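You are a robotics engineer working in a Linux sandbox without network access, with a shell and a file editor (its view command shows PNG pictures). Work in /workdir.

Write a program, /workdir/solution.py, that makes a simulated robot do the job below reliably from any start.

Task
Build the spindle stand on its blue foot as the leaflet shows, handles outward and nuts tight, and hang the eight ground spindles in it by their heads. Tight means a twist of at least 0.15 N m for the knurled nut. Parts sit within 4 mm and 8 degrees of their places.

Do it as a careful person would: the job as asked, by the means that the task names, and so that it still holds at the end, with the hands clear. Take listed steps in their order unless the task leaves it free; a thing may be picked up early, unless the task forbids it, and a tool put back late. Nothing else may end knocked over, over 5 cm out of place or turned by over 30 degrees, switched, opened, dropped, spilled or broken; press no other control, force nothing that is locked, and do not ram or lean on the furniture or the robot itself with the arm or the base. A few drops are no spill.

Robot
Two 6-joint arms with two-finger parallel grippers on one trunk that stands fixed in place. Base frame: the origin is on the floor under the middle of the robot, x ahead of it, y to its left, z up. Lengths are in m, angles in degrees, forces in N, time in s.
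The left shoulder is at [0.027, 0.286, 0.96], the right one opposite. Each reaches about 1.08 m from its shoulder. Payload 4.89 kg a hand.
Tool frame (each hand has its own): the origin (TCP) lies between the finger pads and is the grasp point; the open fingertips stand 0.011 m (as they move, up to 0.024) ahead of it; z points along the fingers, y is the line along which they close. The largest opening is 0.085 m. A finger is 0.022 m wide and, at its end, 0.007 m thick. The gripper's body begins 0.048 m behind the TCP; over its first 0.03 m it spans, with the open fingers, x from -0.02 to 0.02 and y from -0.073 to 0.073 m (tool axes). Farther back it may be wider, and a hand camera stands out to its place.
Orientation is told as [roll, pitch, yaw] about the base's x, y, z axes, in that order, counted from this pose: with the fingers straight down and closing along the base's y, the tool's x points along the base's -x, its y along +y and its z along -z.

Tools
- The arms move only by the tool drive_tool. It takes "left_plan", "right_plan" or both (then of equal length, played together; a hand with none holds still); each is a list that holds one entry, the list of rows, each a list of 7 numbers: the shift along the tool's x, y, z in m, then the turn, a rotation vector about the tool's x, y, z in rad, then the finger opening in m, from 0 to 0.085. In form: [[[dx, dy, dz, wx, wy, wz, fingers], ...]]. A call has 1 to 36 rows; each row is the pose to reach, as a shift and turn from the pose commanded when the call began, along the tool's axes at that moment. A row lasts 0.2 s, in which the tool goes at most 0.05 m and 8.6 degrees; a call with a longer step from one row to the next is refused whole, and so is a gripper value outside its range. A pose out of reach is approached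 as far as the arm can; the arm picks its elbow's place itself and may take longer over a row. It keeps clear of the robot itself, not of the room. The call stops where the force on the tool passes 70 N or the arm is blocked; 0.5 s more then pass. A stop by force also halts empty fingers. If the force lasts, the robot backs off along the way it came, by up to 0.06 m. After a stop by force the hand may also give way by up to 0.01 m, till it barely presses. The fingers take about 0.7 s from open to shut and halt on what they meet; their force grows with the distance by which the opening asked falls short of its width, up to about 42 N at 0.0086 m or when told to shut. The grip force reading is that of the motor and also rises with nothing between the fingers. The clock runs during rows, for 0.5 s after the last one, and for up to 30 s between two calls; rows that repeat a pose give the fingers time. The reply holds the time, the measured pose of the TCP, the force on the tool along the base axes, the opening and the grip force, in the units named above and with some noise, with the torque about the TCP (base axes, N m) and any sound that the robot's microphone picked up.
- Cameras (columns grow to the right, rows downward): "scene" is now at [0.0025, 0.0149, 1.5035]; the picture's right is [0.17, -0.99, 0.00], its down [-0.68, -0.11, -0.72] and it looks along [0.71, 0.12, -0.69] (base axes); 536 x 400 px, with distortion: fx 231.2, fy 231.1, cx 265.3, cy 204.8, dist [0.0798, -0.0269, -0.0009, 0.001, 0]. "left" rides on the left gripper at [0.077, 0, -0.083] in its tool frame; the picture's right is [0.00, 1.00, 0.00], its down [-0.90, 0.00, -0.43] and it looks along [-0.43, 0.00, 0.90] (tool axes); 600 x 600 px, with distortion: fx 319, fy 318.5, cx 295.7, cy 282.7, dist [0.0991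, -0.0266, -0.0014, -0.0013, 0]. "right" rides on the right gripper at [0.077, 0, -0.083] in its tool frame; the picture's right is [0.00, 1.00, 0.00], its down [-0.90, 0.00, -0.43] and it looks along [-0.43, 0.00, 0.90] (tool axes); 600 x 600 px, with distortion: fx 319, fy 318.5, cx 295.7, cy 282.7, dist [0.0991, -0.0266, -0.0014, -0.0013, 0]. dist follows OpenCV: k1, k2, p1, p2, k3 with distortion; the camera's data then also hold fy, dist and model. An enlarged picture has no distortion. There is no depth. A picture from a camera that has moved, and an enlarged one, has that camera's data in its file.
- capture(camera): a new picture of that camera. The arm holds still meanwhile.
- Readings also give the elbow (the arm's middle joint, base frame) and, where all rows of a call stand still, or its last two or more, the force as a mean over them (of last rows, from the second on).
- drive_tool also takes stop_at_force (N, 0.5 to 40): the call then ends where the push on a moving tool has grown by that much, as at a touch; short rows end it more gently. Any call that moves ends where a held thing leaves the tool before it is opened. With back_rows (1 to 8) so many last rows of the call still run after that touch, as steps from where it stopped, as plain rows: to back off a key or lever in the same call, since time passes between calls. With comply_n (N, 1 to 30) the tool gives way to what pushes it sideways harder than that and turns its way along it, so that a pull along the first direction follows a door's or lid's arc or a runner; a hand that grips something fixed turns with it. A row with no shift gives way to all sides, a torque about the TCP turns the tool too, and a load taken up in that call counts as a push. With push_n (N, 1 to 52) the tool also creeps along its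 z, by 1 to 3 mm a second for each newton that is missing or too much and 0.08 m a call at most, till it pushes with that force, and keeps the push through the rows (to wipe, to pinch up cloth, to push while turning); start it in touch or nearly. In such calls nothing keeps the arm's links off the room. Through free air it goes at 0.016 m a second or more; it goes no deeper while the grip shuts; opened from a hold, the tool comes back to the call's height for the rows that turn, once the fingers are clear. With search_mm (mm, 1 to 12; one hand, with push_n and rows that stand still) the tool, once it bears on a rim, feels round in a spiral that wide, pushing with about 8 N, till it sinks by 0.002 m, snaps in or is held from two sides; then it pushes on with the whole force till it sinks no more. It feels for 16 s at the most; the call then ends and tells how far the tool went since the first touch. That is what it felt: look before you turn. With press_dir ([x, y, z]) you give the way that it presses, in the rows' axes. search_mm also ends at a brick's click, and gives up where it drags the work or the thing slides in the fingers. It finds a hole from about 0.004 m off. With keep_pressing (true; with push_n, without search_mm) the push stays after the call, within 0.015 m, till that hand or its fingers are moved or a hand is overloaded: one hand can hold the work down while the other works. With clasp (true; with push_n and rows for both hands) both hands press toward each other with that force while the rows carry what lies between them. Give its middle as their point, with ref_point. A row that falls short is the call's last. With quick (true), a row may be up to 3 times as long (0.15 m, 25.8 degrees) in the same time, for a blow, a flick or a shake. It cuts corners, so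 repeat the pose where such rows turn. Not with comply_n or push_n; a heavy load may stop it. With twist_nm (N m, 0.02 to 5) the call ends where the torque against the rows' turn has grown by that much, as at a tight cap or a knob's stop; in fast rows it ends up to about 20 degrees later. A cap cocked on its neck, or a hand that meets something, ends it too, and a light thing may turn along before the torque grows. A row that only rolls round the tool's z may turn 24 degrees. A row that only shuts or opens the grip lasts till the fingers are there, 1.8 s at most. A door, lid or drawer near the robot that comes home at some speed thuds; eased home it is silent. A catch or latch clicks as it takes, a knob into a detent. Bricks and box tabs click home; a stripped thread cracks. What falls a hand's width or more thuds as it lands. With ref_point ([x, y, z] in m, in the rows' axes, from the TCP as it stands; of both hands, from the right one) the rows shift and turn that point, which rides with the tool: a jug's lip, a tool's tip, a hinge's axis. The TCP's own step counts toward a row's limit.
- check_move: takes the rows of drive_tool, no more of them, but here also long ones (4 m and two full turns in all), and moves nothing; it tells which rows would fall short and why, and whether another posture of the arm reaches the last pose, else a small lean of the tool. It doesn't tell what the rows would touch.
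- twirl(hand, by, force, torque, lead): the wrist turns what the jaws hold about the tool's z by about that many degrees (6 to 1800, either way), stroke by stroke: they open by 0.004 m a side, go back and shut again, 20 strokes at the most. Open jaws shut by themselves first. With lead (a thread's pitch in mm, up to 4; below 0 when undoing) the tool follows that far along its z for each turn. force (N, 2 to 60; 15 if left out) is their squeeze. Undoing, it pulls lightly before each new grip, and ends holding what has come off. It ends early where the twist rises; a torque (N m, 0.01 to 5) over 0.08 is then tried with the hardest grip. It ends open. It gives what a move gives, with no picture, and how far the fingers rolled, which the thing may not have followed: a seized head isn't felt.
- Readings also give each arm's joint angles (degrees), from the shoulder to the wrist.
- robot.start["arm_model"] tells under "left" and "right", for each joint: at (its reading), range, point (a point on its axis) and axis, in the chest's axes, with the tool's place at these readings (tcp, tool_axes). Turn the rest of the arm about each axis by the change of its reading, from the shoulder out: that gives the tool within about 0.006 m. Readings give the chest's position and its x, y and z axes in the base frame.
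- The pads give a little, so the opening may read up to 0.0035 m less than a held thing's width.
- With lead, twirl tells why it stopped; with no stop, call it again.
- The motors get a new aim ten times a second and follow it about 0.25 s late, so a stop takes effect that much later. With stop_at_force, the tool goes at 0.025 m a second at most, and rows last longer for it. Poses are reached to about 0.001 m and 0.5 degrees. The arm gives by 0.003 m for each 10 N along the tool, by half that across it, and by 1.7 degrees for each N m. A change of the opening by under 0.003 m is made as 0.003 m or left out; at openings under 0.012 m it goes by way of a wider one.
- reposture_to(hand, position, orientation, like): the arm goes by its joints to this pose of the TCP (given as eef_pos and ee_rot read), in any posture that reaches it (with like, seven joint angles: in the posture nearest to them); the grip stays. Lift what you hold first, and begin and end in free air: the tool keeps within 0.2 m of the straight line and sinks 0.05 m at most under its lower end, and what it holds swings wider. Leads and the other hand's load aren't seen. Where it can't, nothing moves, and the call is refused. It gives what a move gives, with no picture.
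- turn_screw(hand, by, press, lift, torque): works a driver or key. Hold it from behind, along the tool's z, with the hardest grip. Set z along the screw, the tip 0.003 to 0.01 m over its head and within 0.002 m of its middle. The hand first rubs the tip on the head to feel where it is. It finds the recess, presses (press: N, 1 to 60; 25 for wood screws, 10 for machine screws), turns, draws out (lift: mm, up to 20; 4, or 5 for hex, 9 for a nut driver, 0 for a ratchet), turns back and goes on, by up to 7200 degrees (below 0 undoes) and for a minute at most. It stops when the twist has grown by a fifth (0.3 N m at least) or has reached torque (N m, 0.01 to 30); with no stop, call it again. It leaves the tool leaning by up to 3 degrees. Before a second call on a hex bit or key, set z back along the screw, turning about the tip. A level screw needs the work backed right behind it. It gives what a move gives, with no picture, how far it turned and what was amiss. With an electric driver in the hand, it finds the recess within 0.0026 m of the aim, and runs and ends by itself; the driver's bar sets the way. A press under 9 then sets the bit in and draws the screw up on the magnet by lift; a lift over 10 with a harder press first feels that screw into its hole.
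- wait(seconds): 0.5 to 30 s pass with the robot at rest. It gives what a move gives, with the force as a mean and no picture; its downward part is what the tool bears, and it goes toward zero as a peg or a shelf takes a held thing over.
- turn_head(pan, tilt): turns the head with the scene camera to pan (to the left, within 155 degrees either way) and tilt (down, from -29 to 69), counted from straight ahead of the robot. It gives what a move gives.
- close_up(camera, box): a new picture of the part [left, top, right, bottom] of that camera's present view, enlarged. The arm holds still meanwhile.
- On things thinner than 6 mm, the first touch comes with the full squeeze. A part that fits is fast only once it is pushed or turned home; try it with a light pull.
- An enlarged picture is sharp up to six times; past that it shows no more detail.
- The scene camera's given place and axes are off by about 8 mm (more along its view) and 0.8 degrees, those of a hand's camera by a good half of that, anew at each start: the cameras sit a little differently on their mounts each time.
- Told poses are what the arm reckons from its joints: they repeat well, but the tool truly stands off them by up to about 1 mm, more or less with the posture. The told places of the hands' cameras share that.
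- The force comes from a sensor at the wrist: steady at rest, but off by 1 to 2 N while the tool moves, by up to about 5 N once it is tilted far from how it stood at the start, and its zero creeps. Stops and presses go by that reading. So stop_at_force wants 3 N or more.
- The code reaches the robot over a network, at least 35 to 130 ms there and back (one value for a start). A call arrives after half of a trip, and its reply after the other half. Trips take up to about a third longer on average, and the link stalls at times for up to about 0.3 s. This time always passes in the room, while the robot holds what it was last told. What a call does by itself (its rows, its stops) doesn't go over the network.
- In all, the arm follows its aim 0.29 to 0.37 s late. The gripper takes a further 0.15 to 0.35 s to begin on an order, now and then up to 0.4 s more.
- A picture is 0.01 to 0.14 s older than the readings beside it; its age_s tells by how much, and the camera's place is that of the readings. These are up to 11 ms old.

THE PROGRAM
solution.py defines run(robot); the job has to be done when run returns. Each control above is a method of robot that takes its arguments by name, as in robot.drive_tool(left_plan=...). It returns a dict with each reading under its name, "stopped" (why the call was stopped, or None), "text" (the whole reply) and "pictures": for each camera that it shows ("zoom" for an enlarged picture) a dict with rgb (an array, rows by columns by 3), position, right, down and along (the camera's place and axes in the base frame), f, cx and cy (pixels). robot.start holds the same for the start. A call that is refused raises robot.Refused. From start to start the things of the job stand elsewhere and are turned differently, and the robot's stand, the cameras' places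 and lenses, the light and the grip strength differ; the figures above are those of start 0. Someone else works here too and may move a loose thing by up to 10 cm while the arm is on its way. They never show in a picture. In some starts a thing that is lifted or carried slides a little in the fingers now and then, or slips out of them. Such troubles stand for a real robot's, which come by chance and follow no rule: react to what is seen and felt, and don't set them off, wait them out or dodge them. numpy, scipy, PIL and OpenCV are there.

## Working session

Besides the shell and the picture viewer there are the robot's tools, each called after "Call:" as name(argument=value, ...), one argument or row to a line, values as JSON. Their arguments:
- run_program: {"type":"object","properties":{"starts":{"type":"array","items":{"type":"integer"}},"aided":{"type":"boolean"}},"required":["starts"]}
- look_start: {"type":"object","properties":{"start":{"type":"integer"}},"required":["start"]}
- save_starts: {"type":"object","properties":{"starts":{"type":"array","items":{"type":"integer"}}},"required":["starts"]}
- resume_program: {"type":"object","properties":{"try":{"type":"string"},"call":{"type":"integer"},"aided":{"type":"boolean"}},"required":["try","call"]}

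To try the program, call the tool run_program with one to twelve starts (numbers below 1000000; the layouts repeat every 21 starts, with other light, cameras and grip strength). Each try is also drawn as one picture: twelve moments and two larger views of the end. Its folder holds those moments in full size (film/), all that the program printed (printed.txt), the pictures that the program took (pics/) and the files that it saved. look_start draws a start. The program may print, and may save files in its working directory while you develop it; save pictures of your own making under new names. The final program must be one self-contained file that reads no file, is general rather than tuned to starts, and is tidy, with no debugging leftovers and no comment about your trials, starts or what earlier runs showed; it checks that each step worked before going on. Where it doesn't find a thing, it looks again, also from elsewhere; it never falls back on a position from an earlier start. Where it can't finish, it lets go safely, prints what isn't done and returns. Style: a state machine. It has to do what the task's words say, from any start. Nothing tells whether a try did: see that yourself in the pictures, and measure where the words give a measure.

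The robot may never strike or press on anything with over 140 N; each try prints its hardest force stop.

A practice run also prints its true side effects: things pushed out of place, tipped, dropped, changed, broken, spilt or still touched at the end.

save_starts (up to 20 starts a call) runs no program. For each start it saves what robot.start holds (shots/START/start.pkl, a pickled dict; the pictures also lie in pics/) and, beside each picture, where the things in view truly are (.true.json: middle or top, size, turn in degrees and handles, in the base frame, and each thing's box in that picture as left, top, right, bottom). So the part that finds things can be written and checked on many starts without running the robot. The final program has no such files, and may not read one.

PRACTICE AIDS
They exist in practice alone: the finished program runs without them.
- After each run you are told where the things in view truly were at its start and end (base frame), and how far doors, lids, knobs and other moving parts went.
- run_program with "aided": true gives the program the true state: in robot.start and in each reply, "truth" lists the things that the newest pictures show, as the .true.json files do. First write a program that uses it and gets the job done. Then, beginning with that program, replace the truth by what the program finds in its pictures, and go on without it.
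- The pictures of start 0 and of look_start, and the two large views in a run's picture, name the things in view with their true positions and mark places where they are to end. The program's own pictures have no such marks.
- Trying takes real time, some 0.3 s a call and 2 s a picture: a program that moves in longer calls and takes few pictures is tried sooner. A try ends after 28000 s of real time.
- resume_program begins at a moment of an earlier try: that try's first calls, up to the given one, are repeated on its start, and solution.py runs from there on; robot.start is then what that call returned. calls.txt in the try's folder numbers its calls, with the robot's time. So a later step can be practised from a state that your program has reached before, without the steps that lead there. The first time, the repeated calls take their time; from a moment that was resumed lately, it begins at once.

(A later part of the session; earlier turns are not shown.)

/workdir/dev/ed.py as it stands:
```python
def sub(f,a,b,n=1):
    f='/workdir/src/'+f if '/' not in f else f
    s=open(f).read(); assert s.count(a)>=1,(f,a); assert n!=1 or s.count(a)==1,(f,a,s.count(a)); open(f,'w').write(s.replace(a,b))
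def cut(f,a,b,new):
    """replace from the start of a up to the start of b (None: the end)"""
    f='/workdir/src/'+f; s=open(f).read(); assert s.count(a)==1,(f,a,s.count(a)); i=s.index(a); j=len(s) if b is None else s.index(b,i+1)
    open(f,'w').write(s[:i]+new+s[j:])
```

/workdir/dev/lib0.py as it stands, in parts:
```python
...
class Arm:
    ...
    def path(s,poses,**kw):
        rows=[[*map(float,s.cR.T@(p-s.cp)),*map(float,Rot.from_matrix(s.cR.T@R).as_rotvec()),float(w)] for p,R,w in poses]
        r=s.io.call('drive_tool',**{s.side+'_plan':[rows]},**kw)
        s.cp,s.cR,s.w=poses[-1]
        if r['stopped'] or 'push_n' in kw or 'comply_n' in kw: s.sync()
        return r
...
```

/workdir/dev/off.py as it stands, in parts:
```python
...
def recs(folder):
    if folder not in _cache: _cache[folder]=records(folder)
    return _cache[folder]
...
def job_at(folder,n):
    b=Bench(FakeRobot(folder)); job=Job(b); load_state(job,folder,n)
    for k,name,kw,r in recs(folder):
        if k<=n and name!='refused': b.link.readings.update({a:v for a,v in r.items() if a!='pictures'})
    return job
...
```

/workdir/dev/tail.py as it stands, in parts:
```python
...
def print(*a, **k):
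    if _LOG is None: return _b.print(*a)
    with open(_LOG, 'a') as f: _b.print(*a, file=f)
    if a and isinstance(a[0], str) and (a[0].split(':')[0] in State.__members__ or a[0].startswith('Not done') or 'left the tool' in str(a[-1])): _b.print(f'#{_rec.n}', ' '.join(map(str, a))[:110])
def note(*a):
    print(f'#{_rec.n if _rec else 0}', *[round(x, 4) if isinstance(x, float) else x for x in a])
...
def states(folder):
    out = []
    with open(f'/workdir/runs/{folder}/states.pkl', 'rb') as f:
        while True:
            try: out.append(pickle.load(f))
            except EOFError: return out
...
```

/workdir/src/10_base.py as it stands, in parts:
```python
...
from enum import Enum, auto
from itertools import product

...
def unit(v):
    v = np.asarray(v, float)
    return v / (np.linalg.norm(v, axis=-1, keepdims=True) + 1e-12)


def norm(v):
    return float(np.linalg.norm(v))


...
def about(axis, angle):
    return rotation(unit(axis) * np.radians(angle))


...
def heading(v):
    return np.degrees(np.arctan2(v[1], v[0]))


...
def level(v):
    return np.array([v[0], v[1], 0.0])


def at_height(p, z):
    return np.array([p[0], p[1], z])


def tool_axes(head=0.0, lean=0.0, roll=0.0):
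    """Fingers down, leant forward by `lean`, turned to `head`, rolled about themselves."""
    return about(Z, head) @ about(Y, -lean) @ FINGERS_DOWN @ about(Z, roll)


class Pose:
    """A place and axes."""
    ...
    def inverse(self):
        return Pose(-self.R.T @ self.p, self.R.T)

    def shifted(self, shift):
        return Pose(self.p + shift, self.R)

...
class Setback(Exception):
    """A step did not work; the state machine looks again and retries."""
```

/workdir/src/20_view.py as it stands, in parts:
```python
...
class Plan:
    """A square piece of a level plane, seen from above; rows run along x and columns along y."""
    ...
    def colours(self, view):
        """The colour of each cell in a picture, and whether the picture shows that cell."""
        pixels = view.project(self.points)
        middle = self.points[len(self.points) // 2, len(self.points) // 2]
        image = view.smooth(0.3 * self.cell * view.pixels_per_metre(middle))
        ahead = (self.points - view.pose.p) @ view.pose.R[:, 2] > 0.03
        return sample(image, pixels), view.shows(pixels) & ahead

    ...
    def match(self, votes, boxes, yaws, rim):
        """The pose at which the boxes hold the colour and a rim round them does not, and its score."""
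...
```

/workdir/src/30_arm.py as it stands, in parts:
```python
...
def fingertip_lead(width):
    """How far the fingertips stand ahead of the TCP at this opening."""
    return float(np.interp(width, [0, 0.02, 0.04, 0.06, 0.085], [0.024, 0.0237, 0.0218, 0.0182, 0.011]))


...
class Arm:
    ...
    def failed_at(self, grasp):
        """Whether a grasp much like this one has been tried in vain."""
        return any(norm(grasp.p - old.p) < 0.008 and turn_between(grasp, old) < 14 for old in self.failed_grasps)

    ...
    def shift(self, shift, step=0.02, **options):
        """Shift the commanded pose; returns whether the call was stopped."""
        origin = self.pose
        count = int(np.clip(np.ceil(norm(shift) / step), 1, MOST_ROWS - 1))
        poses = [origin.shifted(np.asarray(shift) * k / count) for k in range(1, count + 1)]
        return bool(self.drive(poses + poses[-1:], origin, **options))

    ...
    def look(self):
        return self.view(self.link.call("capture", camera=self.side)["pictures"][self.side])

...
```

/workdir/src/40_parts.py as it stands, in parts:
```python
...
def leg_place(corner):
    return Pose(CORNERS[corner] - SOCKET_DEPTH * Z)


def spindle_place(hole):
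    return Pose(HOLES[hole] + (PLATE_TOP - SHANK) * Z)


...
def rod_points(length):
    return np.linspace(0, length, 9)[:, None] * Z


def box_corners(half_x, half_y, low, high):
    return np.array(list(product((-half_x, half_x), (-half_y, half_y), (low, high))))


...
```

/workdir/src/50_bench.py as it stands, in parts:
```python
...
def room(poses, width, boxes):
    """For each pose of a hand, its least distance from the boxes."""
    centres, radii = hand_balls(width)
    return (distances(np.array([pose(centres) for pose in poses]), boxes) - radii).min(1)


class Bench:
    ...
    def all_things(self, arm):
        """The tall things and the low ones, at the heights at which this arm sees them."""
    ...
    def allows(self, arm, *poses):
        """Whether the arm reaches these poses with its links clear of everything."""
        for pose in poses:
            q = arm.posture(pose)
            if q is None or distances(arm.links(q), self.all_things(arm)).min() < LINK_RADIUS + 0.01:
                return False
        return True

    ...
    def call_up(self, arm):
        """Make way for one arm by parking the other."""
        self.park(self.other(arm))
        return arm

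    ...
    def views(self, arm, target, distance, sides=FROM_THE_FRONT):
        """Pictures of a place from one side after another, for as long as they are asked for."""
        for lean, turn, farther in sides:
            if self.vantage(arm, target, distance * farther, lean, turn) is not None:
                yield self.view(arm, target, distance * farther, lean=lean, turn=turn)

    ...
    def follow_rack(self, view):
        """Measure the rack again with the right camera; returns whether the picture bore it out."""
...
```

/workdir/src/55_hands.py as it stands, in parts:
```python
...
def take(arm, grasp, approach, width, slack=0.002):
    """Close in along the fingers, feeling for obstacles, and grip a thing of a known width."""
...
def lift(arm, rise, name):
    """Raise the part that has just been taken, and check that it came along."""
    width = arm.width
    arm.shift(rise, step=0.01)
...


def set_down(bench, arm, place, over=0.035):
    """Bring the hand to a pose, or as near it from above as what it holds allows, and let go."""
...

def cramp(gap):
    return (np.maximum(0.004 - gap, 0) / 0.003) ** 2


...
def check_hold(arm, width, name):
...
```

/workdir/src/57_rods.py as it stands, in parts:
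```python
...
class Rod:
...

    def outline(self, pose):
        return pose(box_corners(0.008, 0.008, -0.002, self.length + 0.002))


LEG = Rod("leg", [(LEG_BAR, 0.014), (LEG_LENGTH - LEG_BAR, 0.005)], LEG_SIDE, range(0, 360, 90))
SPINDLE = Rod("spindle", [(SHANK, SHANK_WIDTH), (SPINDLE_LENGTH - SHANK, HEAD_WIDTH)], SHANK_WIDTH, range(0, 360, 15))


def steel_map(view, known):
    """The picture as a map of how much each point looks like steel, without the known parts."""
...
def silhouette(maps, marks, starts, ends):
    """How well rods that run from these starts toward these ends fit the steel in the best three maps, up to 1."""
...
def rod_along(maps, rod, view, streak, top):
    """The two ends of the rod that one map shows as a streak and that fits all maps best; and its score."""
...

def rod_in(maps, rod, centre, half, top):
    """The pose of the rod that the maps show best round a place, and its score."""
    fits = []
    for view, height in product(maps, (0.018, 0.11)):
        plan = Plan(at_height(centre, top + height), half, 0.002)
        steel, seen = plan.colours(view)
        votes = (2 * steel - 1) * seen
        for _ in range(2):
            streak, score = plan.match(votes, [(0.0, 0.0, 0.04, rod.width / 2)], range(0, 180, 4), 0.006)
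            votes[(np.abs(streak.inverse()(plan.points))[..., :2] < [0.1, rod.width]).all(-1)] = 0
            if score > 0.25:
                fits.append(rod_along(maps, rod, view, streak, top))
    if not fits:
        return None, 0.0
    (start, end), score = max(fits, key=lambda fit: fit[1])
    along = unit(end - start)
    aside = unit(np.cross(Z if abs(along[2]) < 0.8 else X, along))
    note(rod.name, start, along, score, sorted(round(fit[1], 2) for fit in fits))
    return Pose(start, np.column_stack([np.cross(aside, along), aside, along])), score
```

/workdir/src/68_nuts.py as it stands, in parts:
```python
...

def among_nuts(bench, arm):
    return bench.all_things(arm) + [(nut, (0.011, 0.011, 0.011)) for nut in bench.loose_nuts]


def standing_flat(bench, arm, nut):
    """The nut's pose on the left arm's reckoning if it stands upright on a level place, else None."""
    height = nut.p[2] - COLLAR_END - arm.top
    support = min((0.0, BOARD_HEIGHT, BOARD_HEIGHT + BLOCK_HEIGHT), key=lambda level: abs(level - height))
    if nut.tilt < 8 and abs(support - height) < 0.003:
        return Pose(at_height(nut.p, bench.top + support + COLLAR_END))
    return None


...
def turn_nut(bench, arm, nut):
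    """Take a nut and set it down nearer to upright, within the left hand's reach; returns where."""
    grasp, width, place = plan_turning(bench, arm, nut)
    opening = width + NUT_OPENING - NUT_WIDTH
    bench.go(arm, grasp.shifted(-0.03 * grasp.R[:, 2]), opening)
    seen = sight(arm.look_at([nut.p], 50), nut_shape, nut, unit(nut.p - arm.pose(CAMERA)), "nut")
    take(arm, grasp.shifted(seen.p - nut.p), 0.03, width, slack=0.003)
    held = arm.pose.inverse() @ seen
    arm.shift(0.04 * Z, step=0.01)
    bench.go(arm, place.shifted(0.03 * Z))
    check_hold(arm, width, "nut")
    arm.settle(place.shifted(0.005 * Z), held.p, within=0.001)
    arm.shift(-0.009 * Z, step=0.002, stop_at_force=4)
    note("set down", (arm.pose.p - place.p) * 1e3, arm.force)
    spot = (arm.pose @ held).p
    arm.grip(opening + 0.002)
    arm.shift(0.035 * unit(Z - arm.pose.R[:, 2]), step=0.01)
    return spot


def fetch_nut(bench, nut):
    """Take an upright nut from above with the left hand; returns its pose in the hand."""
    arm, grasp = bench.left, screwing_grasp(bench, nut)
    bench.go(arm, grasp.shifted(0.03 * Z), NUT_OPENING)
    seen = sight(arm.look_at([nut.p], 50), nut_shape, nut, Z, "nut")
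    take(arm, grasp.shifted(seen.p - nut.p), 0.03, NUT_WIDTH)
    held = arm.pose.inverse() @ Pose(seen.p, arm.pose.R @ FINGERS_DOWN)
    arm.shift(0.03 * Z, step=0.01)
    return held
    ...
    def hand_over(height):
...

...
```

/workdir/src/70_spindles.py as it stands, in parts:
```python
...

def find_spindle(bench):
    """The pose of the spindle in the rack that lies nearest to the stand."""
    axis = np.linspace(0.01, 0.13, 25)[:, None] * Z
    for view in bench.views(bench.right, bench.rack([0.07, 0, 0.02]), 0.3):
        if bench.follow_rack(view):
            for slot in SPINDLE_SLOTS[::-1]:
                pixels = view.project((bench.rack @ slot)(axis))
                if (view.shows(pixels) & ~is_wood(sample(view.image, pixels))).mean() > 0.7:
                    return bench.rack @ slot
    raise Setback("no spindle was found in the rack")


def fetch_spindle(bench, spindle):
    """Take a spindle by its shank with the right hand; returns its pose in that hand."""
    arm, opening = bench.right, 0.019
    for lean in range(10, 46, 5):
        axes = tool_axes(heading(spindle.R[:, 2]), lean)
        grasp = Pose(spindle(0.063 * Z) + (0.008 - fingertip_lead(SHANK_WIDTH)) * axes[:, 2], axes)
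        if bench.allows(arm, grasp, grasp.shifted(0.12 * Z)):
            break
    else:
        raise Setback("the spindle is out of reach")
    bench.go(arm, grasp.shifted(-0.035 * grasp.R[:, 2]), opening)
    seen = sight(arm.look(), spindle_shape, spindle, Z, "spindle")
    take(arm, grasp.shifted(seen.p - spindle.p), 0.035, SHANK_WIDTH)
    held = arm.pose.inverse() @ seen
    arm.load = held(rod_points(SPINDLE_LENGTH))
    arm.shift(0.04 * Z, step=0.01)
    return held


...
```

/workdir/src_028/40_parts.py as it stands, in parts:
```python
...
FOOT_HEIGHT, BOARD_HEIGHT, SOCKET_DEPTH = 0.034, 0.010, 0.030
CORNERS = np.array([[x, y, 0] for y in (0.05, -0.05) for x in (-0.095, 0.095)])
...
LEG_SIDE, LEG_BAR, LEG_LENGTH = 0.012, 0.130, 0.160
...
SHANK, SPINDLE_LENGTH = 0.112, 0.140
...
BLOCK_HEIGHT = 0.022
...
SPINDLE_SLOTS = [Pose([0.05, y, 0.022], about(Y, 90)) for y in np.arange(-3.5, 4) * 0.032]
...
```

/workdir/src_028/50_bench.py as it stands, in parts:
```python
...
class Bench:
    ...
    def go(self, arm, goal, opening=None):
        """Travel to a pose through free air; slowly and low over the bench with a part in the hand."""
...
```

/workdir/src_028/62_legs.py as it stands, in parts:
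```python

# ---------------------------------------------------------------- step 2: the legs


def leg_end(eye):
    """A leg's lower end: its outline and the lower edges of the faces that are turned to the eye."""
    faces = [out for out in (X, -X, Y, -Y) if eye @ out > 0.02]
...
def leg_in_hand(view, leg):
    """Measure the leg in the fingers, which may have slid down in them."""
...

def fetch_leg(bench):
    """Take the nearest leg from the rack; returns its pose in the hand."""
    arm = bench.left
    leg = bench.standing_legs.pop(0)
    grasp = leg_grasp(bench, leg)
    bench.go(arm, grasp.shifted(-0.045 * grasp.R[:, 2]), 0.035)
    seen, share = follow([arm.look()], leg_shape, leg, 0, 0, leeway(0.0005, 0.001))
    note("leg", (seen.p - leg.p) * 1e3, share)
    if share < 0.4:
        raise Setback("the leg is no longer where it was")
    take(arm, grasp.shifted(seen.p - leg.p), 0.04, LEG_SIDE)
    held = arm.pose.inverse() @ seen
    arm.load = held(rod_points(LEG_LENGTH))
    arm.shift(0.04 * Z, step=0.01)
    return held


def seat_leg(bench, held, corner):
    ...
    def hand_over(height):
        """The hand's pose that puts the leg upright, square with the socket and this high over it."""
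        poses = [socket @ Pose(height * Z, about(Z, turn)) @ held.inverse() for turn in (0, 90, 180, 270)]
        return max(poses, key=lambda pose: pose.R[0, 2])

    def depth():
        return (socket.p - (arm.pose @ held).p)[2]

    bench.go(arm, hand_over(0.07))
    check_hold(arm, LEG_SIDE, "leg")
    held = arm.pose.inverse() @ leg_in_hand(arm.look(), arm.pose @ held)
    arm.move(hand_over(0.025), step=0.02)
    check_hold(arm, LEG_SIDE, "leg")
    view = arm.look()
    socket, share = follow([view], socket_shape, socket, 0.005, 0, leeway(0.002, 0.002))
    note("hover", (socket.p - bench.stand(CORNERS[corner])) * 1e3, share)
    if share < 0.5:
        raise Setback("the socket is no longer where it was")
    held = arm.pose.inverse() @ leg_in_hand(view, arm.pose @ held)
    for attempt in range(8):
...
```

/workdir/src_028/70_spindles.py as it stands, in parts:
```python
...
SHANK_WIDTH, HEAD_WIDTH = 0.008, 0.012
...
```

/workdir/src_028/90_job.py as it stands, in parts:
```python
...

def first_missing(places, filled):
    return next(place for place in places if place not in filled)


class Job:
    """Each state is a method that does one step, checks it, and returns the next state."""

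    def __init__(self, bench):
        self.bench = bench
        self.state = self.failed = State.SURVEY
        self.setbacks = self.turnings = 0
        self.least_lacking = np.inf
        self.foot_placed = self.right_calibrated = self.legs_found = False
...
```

```bash
cd /workdir && python3 - <<'E'
import sys; sys.path.insert(0,'dev')
from ed import *
cut('57_rods.py','def rod_in(',None,'''def rods_in(maps, rod, centre, half, top):
    """The poses of the rods that the maps show round a place, each with its score; the best first."""
    fits, found = [], []
    for view, height in product(maps, (0.018, 0.11)):
        plan = Plan(at_height(centre, top + height), half, 0.002)
        steel, seen = plan.colours(view)
        votes = (2 * steel - 1) * seen
        for _ in range(2):
            streak, score = plan.match(votes, [(0.0, 0.0, 0.04, rod.width / 2)], range(0, 180, 4), 0.006)
            votes[(np.abs(streak.inverse()(plan.points))[..., :2] < [0.1, rod.width]).all(-1)] = 0
            if score > 0.25:
                fits.append(rod_along(maps, rod, view, streak, top))
    for (start, end), score in sorted(fits, key=lambda fit: -fit[1]):
        along, middle = unit(end - start), (start + end) / 2
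        aside = unit(np.cross(Z if abs(along[2]) < 0.8 else X, along))
        if norm(level(middle - centre)) < 1.2 * half and all(norm(middle - rod.middle(pose)) > 0.04 for pose, _ in found):
            found.append((Pose(start, np.column_stack([np.cross(aside, along), aside, along])), score))
    note(rod.name + "s", [(rod.middle(pose), pose.R[:, 2], round(score, 2)) for pose, score in found[:3]])
    return found


def steel_maps(bench, arm, target, distance):
    """Maps of the steel round a place, from all sides, without the parts that are where they belong."""
    legs = bench.standing_legs + [bench.stand @ leg_place(k) for k in bench.legs_in]
    spindles = [bench.rack @ SPINDLE_SLOTS[k] for k in bench.racked_spindles]
    spindles += [bench.stand @ spindle_place(k) for k in bench.spindles_in]
    leaflet = (bench.rack @ Pose([0.34, -0.04, 0]))(box_corners(0.08, 0.26, -0.01, 0.12))
    known = [*map(LEG.outline, legs), *map(SPINDLE.outline, spindles), leaflet]
    return [steel_map(view, known) for view in bench.views(bench.call_up(arm), target, distance, FROM_ALL_ROUND)]


def find_rod(bench, rod):
    """Search the bench for a leg or a spindle that lies about, and measure it from near by; or None."""
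    places = [(bench.left, bench.stand([0, 0.04, -FOOT_HEIGHT])), (bench.right, bench.rack([0.04, 0.04, 0]))]
    places = places[::1 if rod is LEG else -1]
    places += [(bench.left, bench.stand([-0.26, 0.04, -FOOT_HEIGHT])), (bench.right, bench.rack([0.04, -0.2, 0]))]
    for arm, target in places:
        for rough, score in rods_in(steel_maps(bench, arm, target, 0.33), rod, target, 0.24, arm.top)[:2]:
            if score > 0.3:
                near = rod.middle(rough)
                eye = bench.left if bench.rack.inverse()(near)[1] > 0.22 else bench.right
                for pose, score in rods_in(steel_maps(bench, eye, near, 0.22), rod, near, 0.07, eye.top)[:1]:
                    if score > 0.42:
                        return pose.shifted((bench.top - eye.top) * Z)
    return None


def rod_hold(station, lean, bite, roll, width):
    """The hand's pose on an upright rod: leaning from straight down, its fingertips `bite` past the axis."""
    axes = tool_axes(0, lean, roll)
    return Pose(station * Z + (bite - fingertip_lead(width)) * axes[:, 2], axes)


def rod_grasps(bench, arm, rod, pose, ways):
    """The grasps on a loose rod for which there is room, the plainest first, each with its hold and width."""
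    grasps, pose = [], pose.shifted((arm.top - bench.top) * Z)
    for (station, lean, bite, roll), spin in product(ways, rod.spins):
        width = HEAD_WIDTH if rod is SPINDLE and station > SHANK else rod.width
        hold = rod_hold(station, lean, bite, roll, width)
        grasp = pose @ Pose(np.zeros(3), about(Z, spin)) @ hold
        if grasp.R[2, 2] < -0.3 and not arm.failed_at(grasp):
            grasps.append((grasp, hold, width, 12 * abs(station - 0.07) - 60 * bite + 2 * grasp.R[2, 2] + abs(grasp.R[2, 1])))
    things, roomy = among_nuts(bench, arm), []
    for grasp, hold, width, cost in grasps:
        gap = room([grasp, grasp.shifted(-0.02 * grasp.R[:, 2])], width + ROD_CLEARANCE, things).min()
        if gap > 0.0003:
            roomy.append((cost + 0.3 * cramp(gap), grasp, hold, width))
    for _, grasp, hold, width in sorted(roomy, key=lambda choice: choice[0]):
        if bench.allows(arm, grasp, grasp.shifted(-0.035 * grasp.R[:, 2]), grasp.shifted(0.07 * Z)):
            yield grasp, hold, width


def resting_pose(bench, arm, rod, held):
    """The hand's pose for laying a rod down, a leg in the foot's tray and a spindle in a free slot; or None."""
    if rod is LEG:
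        middles = [bench.stand @ Pose(-0.024 * Z, about(Z, turn)) for turn in (0, 180)]
        beds = [middle @ Pose(-0.075 * X, about(Y, 90)) for middle in middles]
    else:
        beds = [bench.rack @ slot for k, slot in reversed(list(enumerate(SPINDLE_SLOTS))) if k not in bench.racked_spindles]
        beds += [bed @ Pose(rod.length * Z, about(X, 180)) for bed in beds]
    hold = held.inverse()
    hold = Pose(np.zeros(3), about(Z, -heading(hold.R[:, 2] - 0.1 * hold.R[:, 0]))) @ hold
    for raised, bed, over in product((0, 15, 30, 45), beds, (0.002, 0.012)):
        place = (bed @ Pose(np.zeros(3), about(Y, -raised)) @ hold).shifted(over * Z)
        if room([place], 0.024, bench.all_things(arm))[0] > 0.0003 and bench.allows(arm, place, place.shifted(0.05 * Z)):
            return place.shifted(-over * Z)
    return None


def take_rod(bench, arm, rod, grasp, hold, width):
    """Take a loose rod, down to what it lies on; returns its pose in the hand."""
    bench.go(bench.call_up(arm), grasp.shifted(-0.035 * grasp.R[:, 2]), width + ROD_CLEARANCE)
    take(arm, grasp.shifted(0.002 * grasp.R[:, 2]), 0.035, width, slack=0.005)
    held = Pose((arm.pose.inverse()(grasp.p) @ Z) * Z) @ hold.inverse()
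    arm.load = held(rod_points(rod.length))
    lift(arm, 0.05 * Z, rod.name)
    return held


def lay_rod(bench, arm, rod, held):
    place = resting_pose(bench, arm, rod, held)
    if place is None:
        raise Setback(f"there is no place to lay the {rod.name} down")
    set_down(bench, arm, place)


def move_rod(bench, rod, pose):
    """Take a loose rod in any way, and lay it where it can be taken in the right way."""
    stations = (0.07, 0.05, 0.09, 0.03, 0.012, 0.11 if rod is LEG else 0.126)
    ways = list(product(stations, range(60, 121, 10), (0.0, 0.003, 0.008), (0, 180)))
    for arm in sorted((bench.left, bench.right), key=lambda arm: norm(rod.middle(pose) - arm.base)):
        for grasp, hold, width in islice(rod_grasps(bench, arm, rod, pose, ways), 30):
            place = resting_pose(bench, arm, rod, hold.inverse())
            if place is not None and abs((place @ hold.inverse()).R[2, 2]) < 0.3:
                note("move rod", arm.side, hold.p, grasp.R[:, 2], place.p, place.R[:, 2])
                return lay_rod(bench, arm, rod, take_rod(bench, arm, rod, grasp, hold, width))
    raise Setback(f"there is no way to take hold of the {rod.name}")
''')
sub('57_rods.py','''    def outline(self, pose):''','''    def middle(self, pose):
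        return pose(self.length / 2 * Z)

    def outline(self, pose):''')
sub('57_rods.py','''SHANK_WIDTH, range(0, 360, 15))
''','''SHANK_WIDTH, range(0, 360, 15))
ROD_CLEARANCE = 0.009
''')
sub('10_base.py','from itertools import product','from itertools import islice, product')
cut('68_nuts.py','def among_nuts(','def standing_flat','')
sub('55_hands.py','def cramp(gap):','''def among_nuts(bench, arm):
    return bench.all_things(arm) + [(nut, (0.011, 0.011, 0.011)) for nut in bench.loose_nuts]


def cramp(gap):''')

# ---- legs
sub('62_legs.py','''def fetch_leg(bench):''','''def carry_leg(arm, held):
    """See how the leg sits in the fingers now, and leave room under it for sliding; returns its pose in the hand."""
    check_hold(arm, LEG_SIDE, "leg")
    held = arm.pose.inverse() @ leg_in_hand(arm.look(), arm.pose @ held)
    arm.load = held(rod_points(LEG_LENGTH + LEG_SLIDE) - LEG_SLIDE * Z)
    return held


def fetch_leg(bench):''')
sub('62_legs.py','''    held = arm.pose.inverse() @ seen
    arm.load = held(rod_points(LEG_LENGTH))
    arm.shift(0.04 * Z, step=0.01)
    return held
''','''    held = arm.pose.inverse() @ seen
    lift(arm, (BLOCK_HEIGHT + LEG_SLIDE + 0.015) * Z, "leg")
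    slid = carry_leg(arm, held)
    if norm(slid.p - held.p) > 0.005:
        lift(arm, norm(slid.p - held.p) * Z, "leg")
    return slid


def fetch_lying_leg(bench, leg):
    """Take a leg that lies flat as it will be held over its socket; returns its pose in the hand, or None."""
    arm = bench.left
    seat = bench.stand @ leg_place(first_missing(range(len(CORNERS)), bench.legs_in)) @ Pose(np.zeros(3), about(Z, 90))
    ways = list(product((0.095, 0.105), (65, 60), (-0.001, 0.002), [0]))
    for grasp, hold, width in rod_grasps(bench, arm, LEG, leg, ways if abs(leg.tilt - 90) < 3 else []):
        if bench.allows(arm, seat @ hold) and room([seat @ hold], 0.035, bench.all_things(arm))[0] > 0.002:
            note("lying leg", hold.p, grasp.R[:, 2])
            held = take_rod(bench, arm, LEG, grasp, hold, width)
            arm.load = held(rod_points(LEG_LENGTH + LEG_SLIDE) - LEG_SLIDE * Z)
            return held
    return None
''')
sub('62_legs.py','''    bench.go(arm, hand_over(0.07))
    check_hold(arm, LEG_SIDE, "leg")
    held = arm.pose.inverse() @ leg_in_hand(arm.look(), arm.pose @ held)
''','''    bench.go(arm, hand_over(0.07))
    held = carry_leg(arm, held)
''')
sub('62_legs.py','''step 2: the legs

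''','''step 2: the legs

LEG_SLIDE = 0.03

''')
cut('90_job.py','def first_missing(','class Job:','')
sub('10_base.py','def tool_axes(','''def first_missing(places, filled):
    return next(place for place in places if place not in filled)


def tool_axes(''')

# ---- spindles
cut('70_spindles.py','def find_spindle(bench):','def fetch_spindle','''def find_spindles(bench):
    """Take stock of the spindles that lie in their slots."""
    for view in bench.views(bench.right, bench.rack([0.07, 0, 0.02]), 0.3):
        if bench.follow_rack(view):
            steel, slides = steel_map(view, []), np.outer(np.arange(-0.006, 0.007, 0.002), Z)
            scores = [silhouette([steel], SPINDLE.marks, (bench.rack @ slot)(slides), (bench.rack @ slot)(slides + Z)).max()
                      for slot in SPINDLE_SLOTS]
            note("slots", np.array(scores))
            bench.racked_spindles = [k for k, score in enumerate(scores) if score > 0.5]
            return
    raise Setback("the rack is no longer where it was")


def fetch_lying_spindle(bench, spindle):
    """Take a loose spindle as it will be offered to the left hand; returns its pose in the right hand, or None."""
    ways = list(product((0.07, 0.05, 0.03), range(90, 131, 10), (0.0, 0.003, 0.008), [0]))
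    for grasp, hold, width in rod_grasps(bench, bench.right, SPINDLE, spindle, ways):
        note("lying spindle", hold.p, grasp.R[:, 2])
        return take_rod(bench, bench.right, SPINDLE, grasp, hold, width)
    return None


''')
sub('70_spindles.py','''def fetch_spindle(bench, spindle):
    """Take a spindle by its shank with the right hand; returns its pose in that hand."""
    arm, opening = bench.right, 0.019
''','''def fetch_spindle(bench):
    """Take the spindle nearest to the stand by its shank; returns its pose in the right hand."""
    arm, opening = bench.right, 0.019
    spindle = bench.rack @ SPINDLE_SLOTS[bench.racked_spindles.pop()]
''')
sub('70_spindles.py','''    arm.shift(0.04 * Z, step=0.01)
    return held''','''    lift(arm, 0.04 * Z, "spindle")
    return held''')
E
cat > dev/r4.py <<'E'
exec(open('dev/off.py').read()); note=lambda *a:None
for f in ('025_start42','025_start44','025_start46','025_start50','025_start53','024_start36'):
    sts=states(f); ks=[k for k,d in sts if d['job']['state'][1]=='FETCH_SPINDLE']
    for k0 in ks[:1]+ks[-4::3]:
        n=[k for k,name,kw,r in recs(f) if name=='capture' and kw['camera']=='right' and k>k0][0]
        b=job_at(f,n).bench; v=seen(f,n); b.follow_rack(v)
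        steel, slides = steel_map(v, []), np.outer(np.arange(-0.006, 0.007, 0.002), Z)
        print(f,n,np.round([silhouette([steel], SPINDLE.marks, (b.rack @ slot)(slides), (b.rack @ slot)(slides + Z)).max() for slot in SPINDLE_SLOTS],2))
E
python3 dev/r4.py
```

```text
025_start42 448 [0.77 0.84 0.85 0.87 0.88 0.9  0.91 0.91]
025_start42 589 [0.84 0.9  0.89 0.91 0.   0.   0.   0.  ]
025_start42 703 [0.79 0.   0.   0.   0.   0.   0.   0.  ]
025_start44 516 [0.7  0.79 0.79 0.84 0.85 0.87 0.88 0.88]
025_start44 516 [0.7  0.79 0.79 0.84 0.85 0.87 0.88 0.88]
025_start46 453 [0.71 0.77 0.81 0.83 0.85 0.87 0.88 0.86]
025_start46 591 [0.7  0.76 0.79 0.81 0.   0.   0.   0.  ]
025_start46 695 [0.64 0.   0.   0.   0.   0.   0.   0.  ]
025_start50 528 [0.73 0.79 0.84 0.86 0.89 0.9  0.91 0.9 ]
025_start50 667 [0.73 0.81 0.86 0.87 0.   0.   0.   0.  ]
025_start50 773 [0.71 0.   0.   0.   0.   0.   0.   0.  ]
024_start36 513 [0.67 0.75 0.81 0.81 0.84 0.83 0.84 0.83]
024_start36 827 [-0.01 -0.    0.   -0.   -0.02  0.    0.    0.  ]
024_start36 884 [-0.01  0.   -0.    0.   -0.02  0.    0.    0.  ]
```

```bash
cd /workdir && ls && wc -l src/*.py && cat src/10_base.py src/90_job.py
```

```text
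__pycache__
dev
pics
runs
shots
solution.py
src
src_024
src_025
src_028
start0
tab.py
   121 src/10_base.py
   347 src/20_view.py
   268 src/30_arm.py
   170 src/40_parts.py
   332 src/50_bench.py
    68 src/55_hands.py
   193 src/57_rods.py
    97 src/60_foot.py
   174 src/62_legs.py
    95 src/64_plate.py
   118 src/66_handles.py
   379 src/68_nuts.py
   168 src/70_spindles.py
    81 src/80_review.py
   260 src/90_job.py
  2871 total
"""Builds the spindle stand on its blue foot and hangs the eight spindles in it.

A state machine (class Job) takes the leaflet's steps in order: foot, legs, plate,
handles, nuts, spindles.  Parts are found by colour and shape, and then measured by
fitting their edges in the pictures of the hand cameras, which calibrate themselves
on the foot first.  Lengths are in m, angles in degrees, unless said otherwise.
"""
from copy import copy
from enum import Enum, auto
from itertools import islice, product

import cv2
import numpy as np
from scipy.ndimage import gaussian_filter1d
from scipy.spatial.distance import cdist
from scipy.spatial.transform import Rotation

# ---------------------------------------------------------------- geometry

X, Y, Z = np.eye(3)
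FINGERS_DOWN = np.diag([-1.0, 1.0, -1.0])


def unit(v):
    v = np.asarray(v, float)
    return v / (np.linalg.norm(v, axis=-1, keepdims=True) + 1e-12)


def norm(v):
    return float(np.linalg.norm(v))


def rotation(vector):
    """The matrix of a rotation vector (rad)."""
    return cv2.Rodrigues(np.asarray(vector, float))[0]


def rotation_vector(matrix):
    return Rotation.from_matrix(matrix).as_rotvec()


def about(axis, angle):
    return rotation(unit(axis) * np.radians(angle))


def swing(a, b):
    """The rotation vector that takes direction a to direction b by the shortest way."""
    cross = np.cross(unit(a), unit(b))
    return unit(cross) * np.arctan2(norm(cross), unit(a) @ unit(b))


def angle_between(a, b):
    return np.degrees(norm(swing(a, b)))


def heading(v):
    return np.degrees(np.arctan2(v[1], v[0]))


def wrap(angle, period=360.0):
    return (angle + period / 2) % period - period / 2


def level(v):
    return np.array([v[0], v[1], 0.0])


def at_height(p, z):
    return np.array([p[0], p[1], z])


def first_missing(places, filled):
    return next(place for place in places if place not in filled)


def tool_axes(head=0.0, lean=0.0, roll=0.0):
    """Fingers down, leant forward by `lean`, turned to `head`, rolled about themselves."""
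    return about(Z, head) @ about(Y, -lean) @ FINGERS_DOWN @ about(Z, roll)


class Pose:
    """A place and axes."""

    def __init__(self, p, R=None):
        self.p = np.array(p, float)
        self.R = np.eye(3) if R is None else np.array(R, float)

    def __call__(self, points):
        return np.asarray(points, float) @ self.R.T + self.p

    def __matmul__(self, other):
        return Pose(self(other.p), self.R @ other.R)

    def inverse(self):
        return Pose(-self.R.T @ self.p, self.R.T)

    def shifted(self, shift):
        return Pose(self.p + shift, self.R)

    def turned(self, vector, centre=None):
        centre = self.p if centre is None else centre
        turn = rotation(vector)
        return Pose(centre + turn @ (self.p - centre), turn @ self.R)

    @property
    def yaw(self):
        return heading(self.R[:, 0])

    @property
    def tilt(self):
        return angle_between(self.R[:, 2], Z)


def turn_between(a, b):
    """The angle by which two poses differ."""
    return np.degrees(np.arccos(np.clip(((a.R * b.R).sum() - 1) / 2, -1, 1)))


class Setback(Exception):
    """A step did not work; the state machine looks again and retries."""



# ---------------------------------------------------------------- the state machine

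MOST_SETBACKS = 5


class State(Enum):
    SURVEY = auto()
    PLACE_FOOT = auto()
    CALIBRATE_RIGHT = auto()
    FETCH_LEG = auto()
    SEAT_LEG = auto()
    FETCH_PLATE = auto()
    SEAT_PLATE = auto()
    FETCH_HANDLE = auto()
    SEAT_HANDLE = auto()
    FIND_NUT = auto()
    TURN_NUT = auto()
    FETCH_NUT = auto()
    SET_NUT = auto()
    TIGHTEN_NUT = auto()
    FETCH_SPINDLE = auto()
    PASS_SPINDLE = auto()
    HANG_SPINDLE = auto()
    RECOVER = auto()
    INSPECT = auto()
    GIVE_UP = auto()
    FINISH = auto()
    END = auto()


# The states that begin with a part in a hand: which hand, and how wide the part is there.
CARRYING = {State.SEAT_LEG: ("left", LEG_SIDE), State.SEAT_PLATE: ("left", PLATE_THICKNESS),
            State.SEAT_HANDLE: ("left", BAR_WIDTH), State.SET_NUT: ("left", NUT_WIDTH),
            State.PASS_SPINDLE: ("right", SHANK_WIDTH), State.HANG_SPINDLE: ("left", HEAD_WIDTH)}


class Job:
    """Each state is a method that does one step, checks it, and returns the next state."""

    def __init__(self, bench):
        self.bench = bench
        self.state = self.failed = State.SURVEY
        self.setbacks = self.turnings = 0
        self.least_lacking = np.inf
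        self.foot_placed = self.right_calibrated = self.legs_found = False
        self.held = self.end = self.nut = self.nut_near = None

    def run(self):
        while self.state is not State.END:
            checkpoint(self)
            try:
                self.state = getattr(self, self.state.name.lower())()
            except Exception as setback:
                note(setback if isinstance(setback, Setback) else __import__("traceback").format_exc())
                print(f"{self.state.name}: {setback}")
                self.state = self.after_setback()

    def after_setback(self):
        if self.state in (State.GIVE_UP, State.FINISH):
            return State.END
        if self.state is not State.RECOVER:
            self.failed = self.state
        self.setbacks += 1
        return State.RECOVER if self.setbacks <= MOST_SETBACKS else State.GIVE_UP

    def left_to_do(self):
        """The steps in the leaflet's order, each with its first state and how many parts it still lacks."""
        bench = self.bench
        return [(State.PLACE_FOOT, "foot", int(not self.foot_placed)),
                (State.FETCH_LEG, "leg", len(CORNERS) - len(bench.legs_in)),
                (State.FETCH_PLATE, "plate", int(not bench.plate_on)),
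                (State.FETCH_HANDLE, "handle", len(HANDLE_ENDS) - len(bench.handles_on)),
                (State.TIGHTEN_NUT, "tightening", len(bench.nuts_on) - len(bench.nuts_tight)),
                (State.FIND_NUT, "nut", len(CORNERS) - len(bench.nuts_on)),
                (State.FETCH_SPINDLE, "spindle", len(HOLES) - len(bench.spindles_in))]

    def next_step(self):
        steps = [(state, count) for state, _, count in self.left_to_do() if count]
        lacking = sum(count for _, count in steps)
        if lacking < self.least_lacking:
            self.least_lacking, self.setbacks = lacking, 0
        if self.foot_placed and not self.right_calibrated:
            return State.CALIBRATE_RIGHT
        return steps[0][0] if steps else State.INSPECT

    # -- getting ready

    def survey(self):
        bench = self.bench
        bench.call_up(bench.left)
        bench.find_foot()
        bench.call_up(bench.right)
        bench.find_rack()
        bench.standing_legs = [bench.rack @ slot for slot in LEG_SLOTS]
        bench.stand = bench.calibrate(bench.call_up(bench.left))
        return self.next_step()

    def place_foot(self):
        bench = self.bench
        bench.call_up(bench.left)
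        measure_foot(bench)
        pivot, goal = place_for_foot(bench, [bench.view(bench.left, bench.stand(-FOOT_HEIGHT * Z) - 0.03 * X, 0.45)])
        for _ in range(4):
            if norm(bench.stand.p - goal.p) < 0.012 and abs(wrap(bench.stand.yaw - goal.yaw)) < 6:
                self.foot_placed = True
                return self.next_step()
            slide_foot(bench, pivot, goal)
            measure_foot(bench)
        raise Setback("the foot would not go to its place")

    def calibrate_right(self):
        self.bench.calibrate(self.bench.call_up(self.bench.right))
        self.right_calibrated = True
        return self.next_step()

    # -- the leaflet's steps

    def fetch_leg(self):
        bench = self.bench
        bench.call_up(bench.left)
        if not self.legs_found:
            find_legs(bench)
        if not bench.standing_legs:
            raise Setback("no leg was found")
        self.held = fetch_leg(bench)
        self.legs_found = bool(bench.standing_legs)
        return State.SEAT_LEG

    def seat_leg(self):
        corner = first_missing(range(len(CORNERS)), self.bench.legs_in)
        seat_leg(self.bench, self.held, corner)
        self.bench.legs_in.append(corner)
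        return self.next_step()

    def fetch_plate(self):
        self.bench.call_up(self.bench.left)
        self.held = fetch_plate(self.bench)
        return State.SEAT_PLATE

    def seat_plate(self):
        seat_plate(self.bench, self.held)
        self.bench.plate_on = True
        return self.next_step()

    def fetch_handle(self):
        self.bench.call_up(self.bench.left)
        self.held, self.end = fetch_handle(self.bench)
        return State.SEAT_HANDLE

    def seat_handle(self):
        seat_handle(self.bench, self.held, self.end)
        self.bench.handles_on.append(self.end)
        return self.next_step()

    def find_nut(self):
        bench = self.bench
        if self.nut_near is None:
            survey_nuts(bench)
            bench.loose_nuts.sort(key=lambda nut: nut.p[1])
            self.nut_near = bench.loose_nuts.pop().p
        near, self.nut_near = self.nut_near, None
        self.nut = measure_nut(bench, bench.call_up(bench.right), near)
        upright = standing_flat(bench, bench.right, self.nut)
        if upright is None or screwing_grasp(bench, upright) is None:
            return State.TURN_NUT
        self.nut = upright
        return State.FETCH_NUT

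    def turn_nut(self):
        self.turnings += 1
        if self.turnings > 4:
            self.turnings = 0
            raise Setback("the nut would not stand upright")
        self.nut_near = turn_nut(self.bench, self.bench.right, self.nut)
        return State.FIND_NUT

    def fetch_nut(self):
        self.turnings = 0
        self.bench.call_up(self.bench.left)
        self.held = fetch_nut(self.bench, self.nut)
        return State.SET_NUT

    def set_nut(self):
        corner = first_missing(range(len(CORNERS)), self.bench.nuts_on)
        set_nut(self.bench, self.held, corner)
        self.bench.nuts_on.append(corner)
        return State.TIGHTEN_NUT

    def tighten_nut(self):
        corner = first_missing(self.bench.nuts_on[::-1], self.bench.nuts_tight)
        tighten_nut(self.bench, corner)
        self.bench.nuts_tight.append(corner)
        return self.next_step()

    def fetch_spindle(self):
        bench = self.bench
        bench.go(bench.left, Pose(bench.stand([-0.02, -0.05, 0.3]), tool_axes()))
        self.held = fetch_spindle(bench, find_spindle(bench))
        return State.PASS_SPINDLE

    def pass_spindle(self):
        self.held = pass_spindle(self.bench, self.held)
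        return State.HANG_SPINDLE

    def hang_spindle(self):
        hole = first_missing(range(len(HOLES)), self.bench.spindles_in)
        hang_spindle(self.bench, self.held, hole)
        self.bench.spindles_in.append(hole)
        return self.next_step()

    # -- checks, setbacks and the end

    def inspect(self):
        """Look the finished stand over."""
        review_stand(self.bench, self.bench.call_up(self.bench.left))
        if self.next_step() is not State.INSPECT:
            raise Setback("a part is not in its place")
        return State.FINISH

    def recover(self):
        """Get the hands clear, look at the stand again, and go on from what is found."""
        bench, self.legs_found = self.bench, False
        side, width = CARRYING.get(self.failed, (None, 0.0))
        carrier = getattr(bench, side) if side and holds(getattr(bench, side), width) else None
        for arm in (bench.left, bench.right):
            bench.clear(arm, keep_hold=arm is carrier)
        if self.failed is State.SURVEY:
            return State.SURVEY
        if not self.right_calibrated:
            bench.call_up(bench.left)
            measure_foot(bench)
            return State.PLACE_FOOT
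        if carrier is None:
            bench.call_up(bench.right)
            bench.find_rack()
            review_stand(bench, bench.call_up(bench.left))
            return self.next_step()
        if carrier is bench.left:
            bench.stand_aside(carrier)
            locate_stand(bench, bench.right)
            bench.park(bench.right)
        return self.failed

    def give_up(self):
        print("Not done:", ", ".join(f"{count} x {name}" for _, name, count in self.left_to_do() if count) or "the last check")
        for arm in (self.bench.left, self.bench.right):
            self.bench.put_down(arm)
        return State.FINISH

    def finish(self):
        for arm in (self.bench.left, self.bench.right):
            self.bench.clear(arm)
            self.bench.park(arm)
        return State.END


def run(robot):
    Job(Bench(robot)).run()
```

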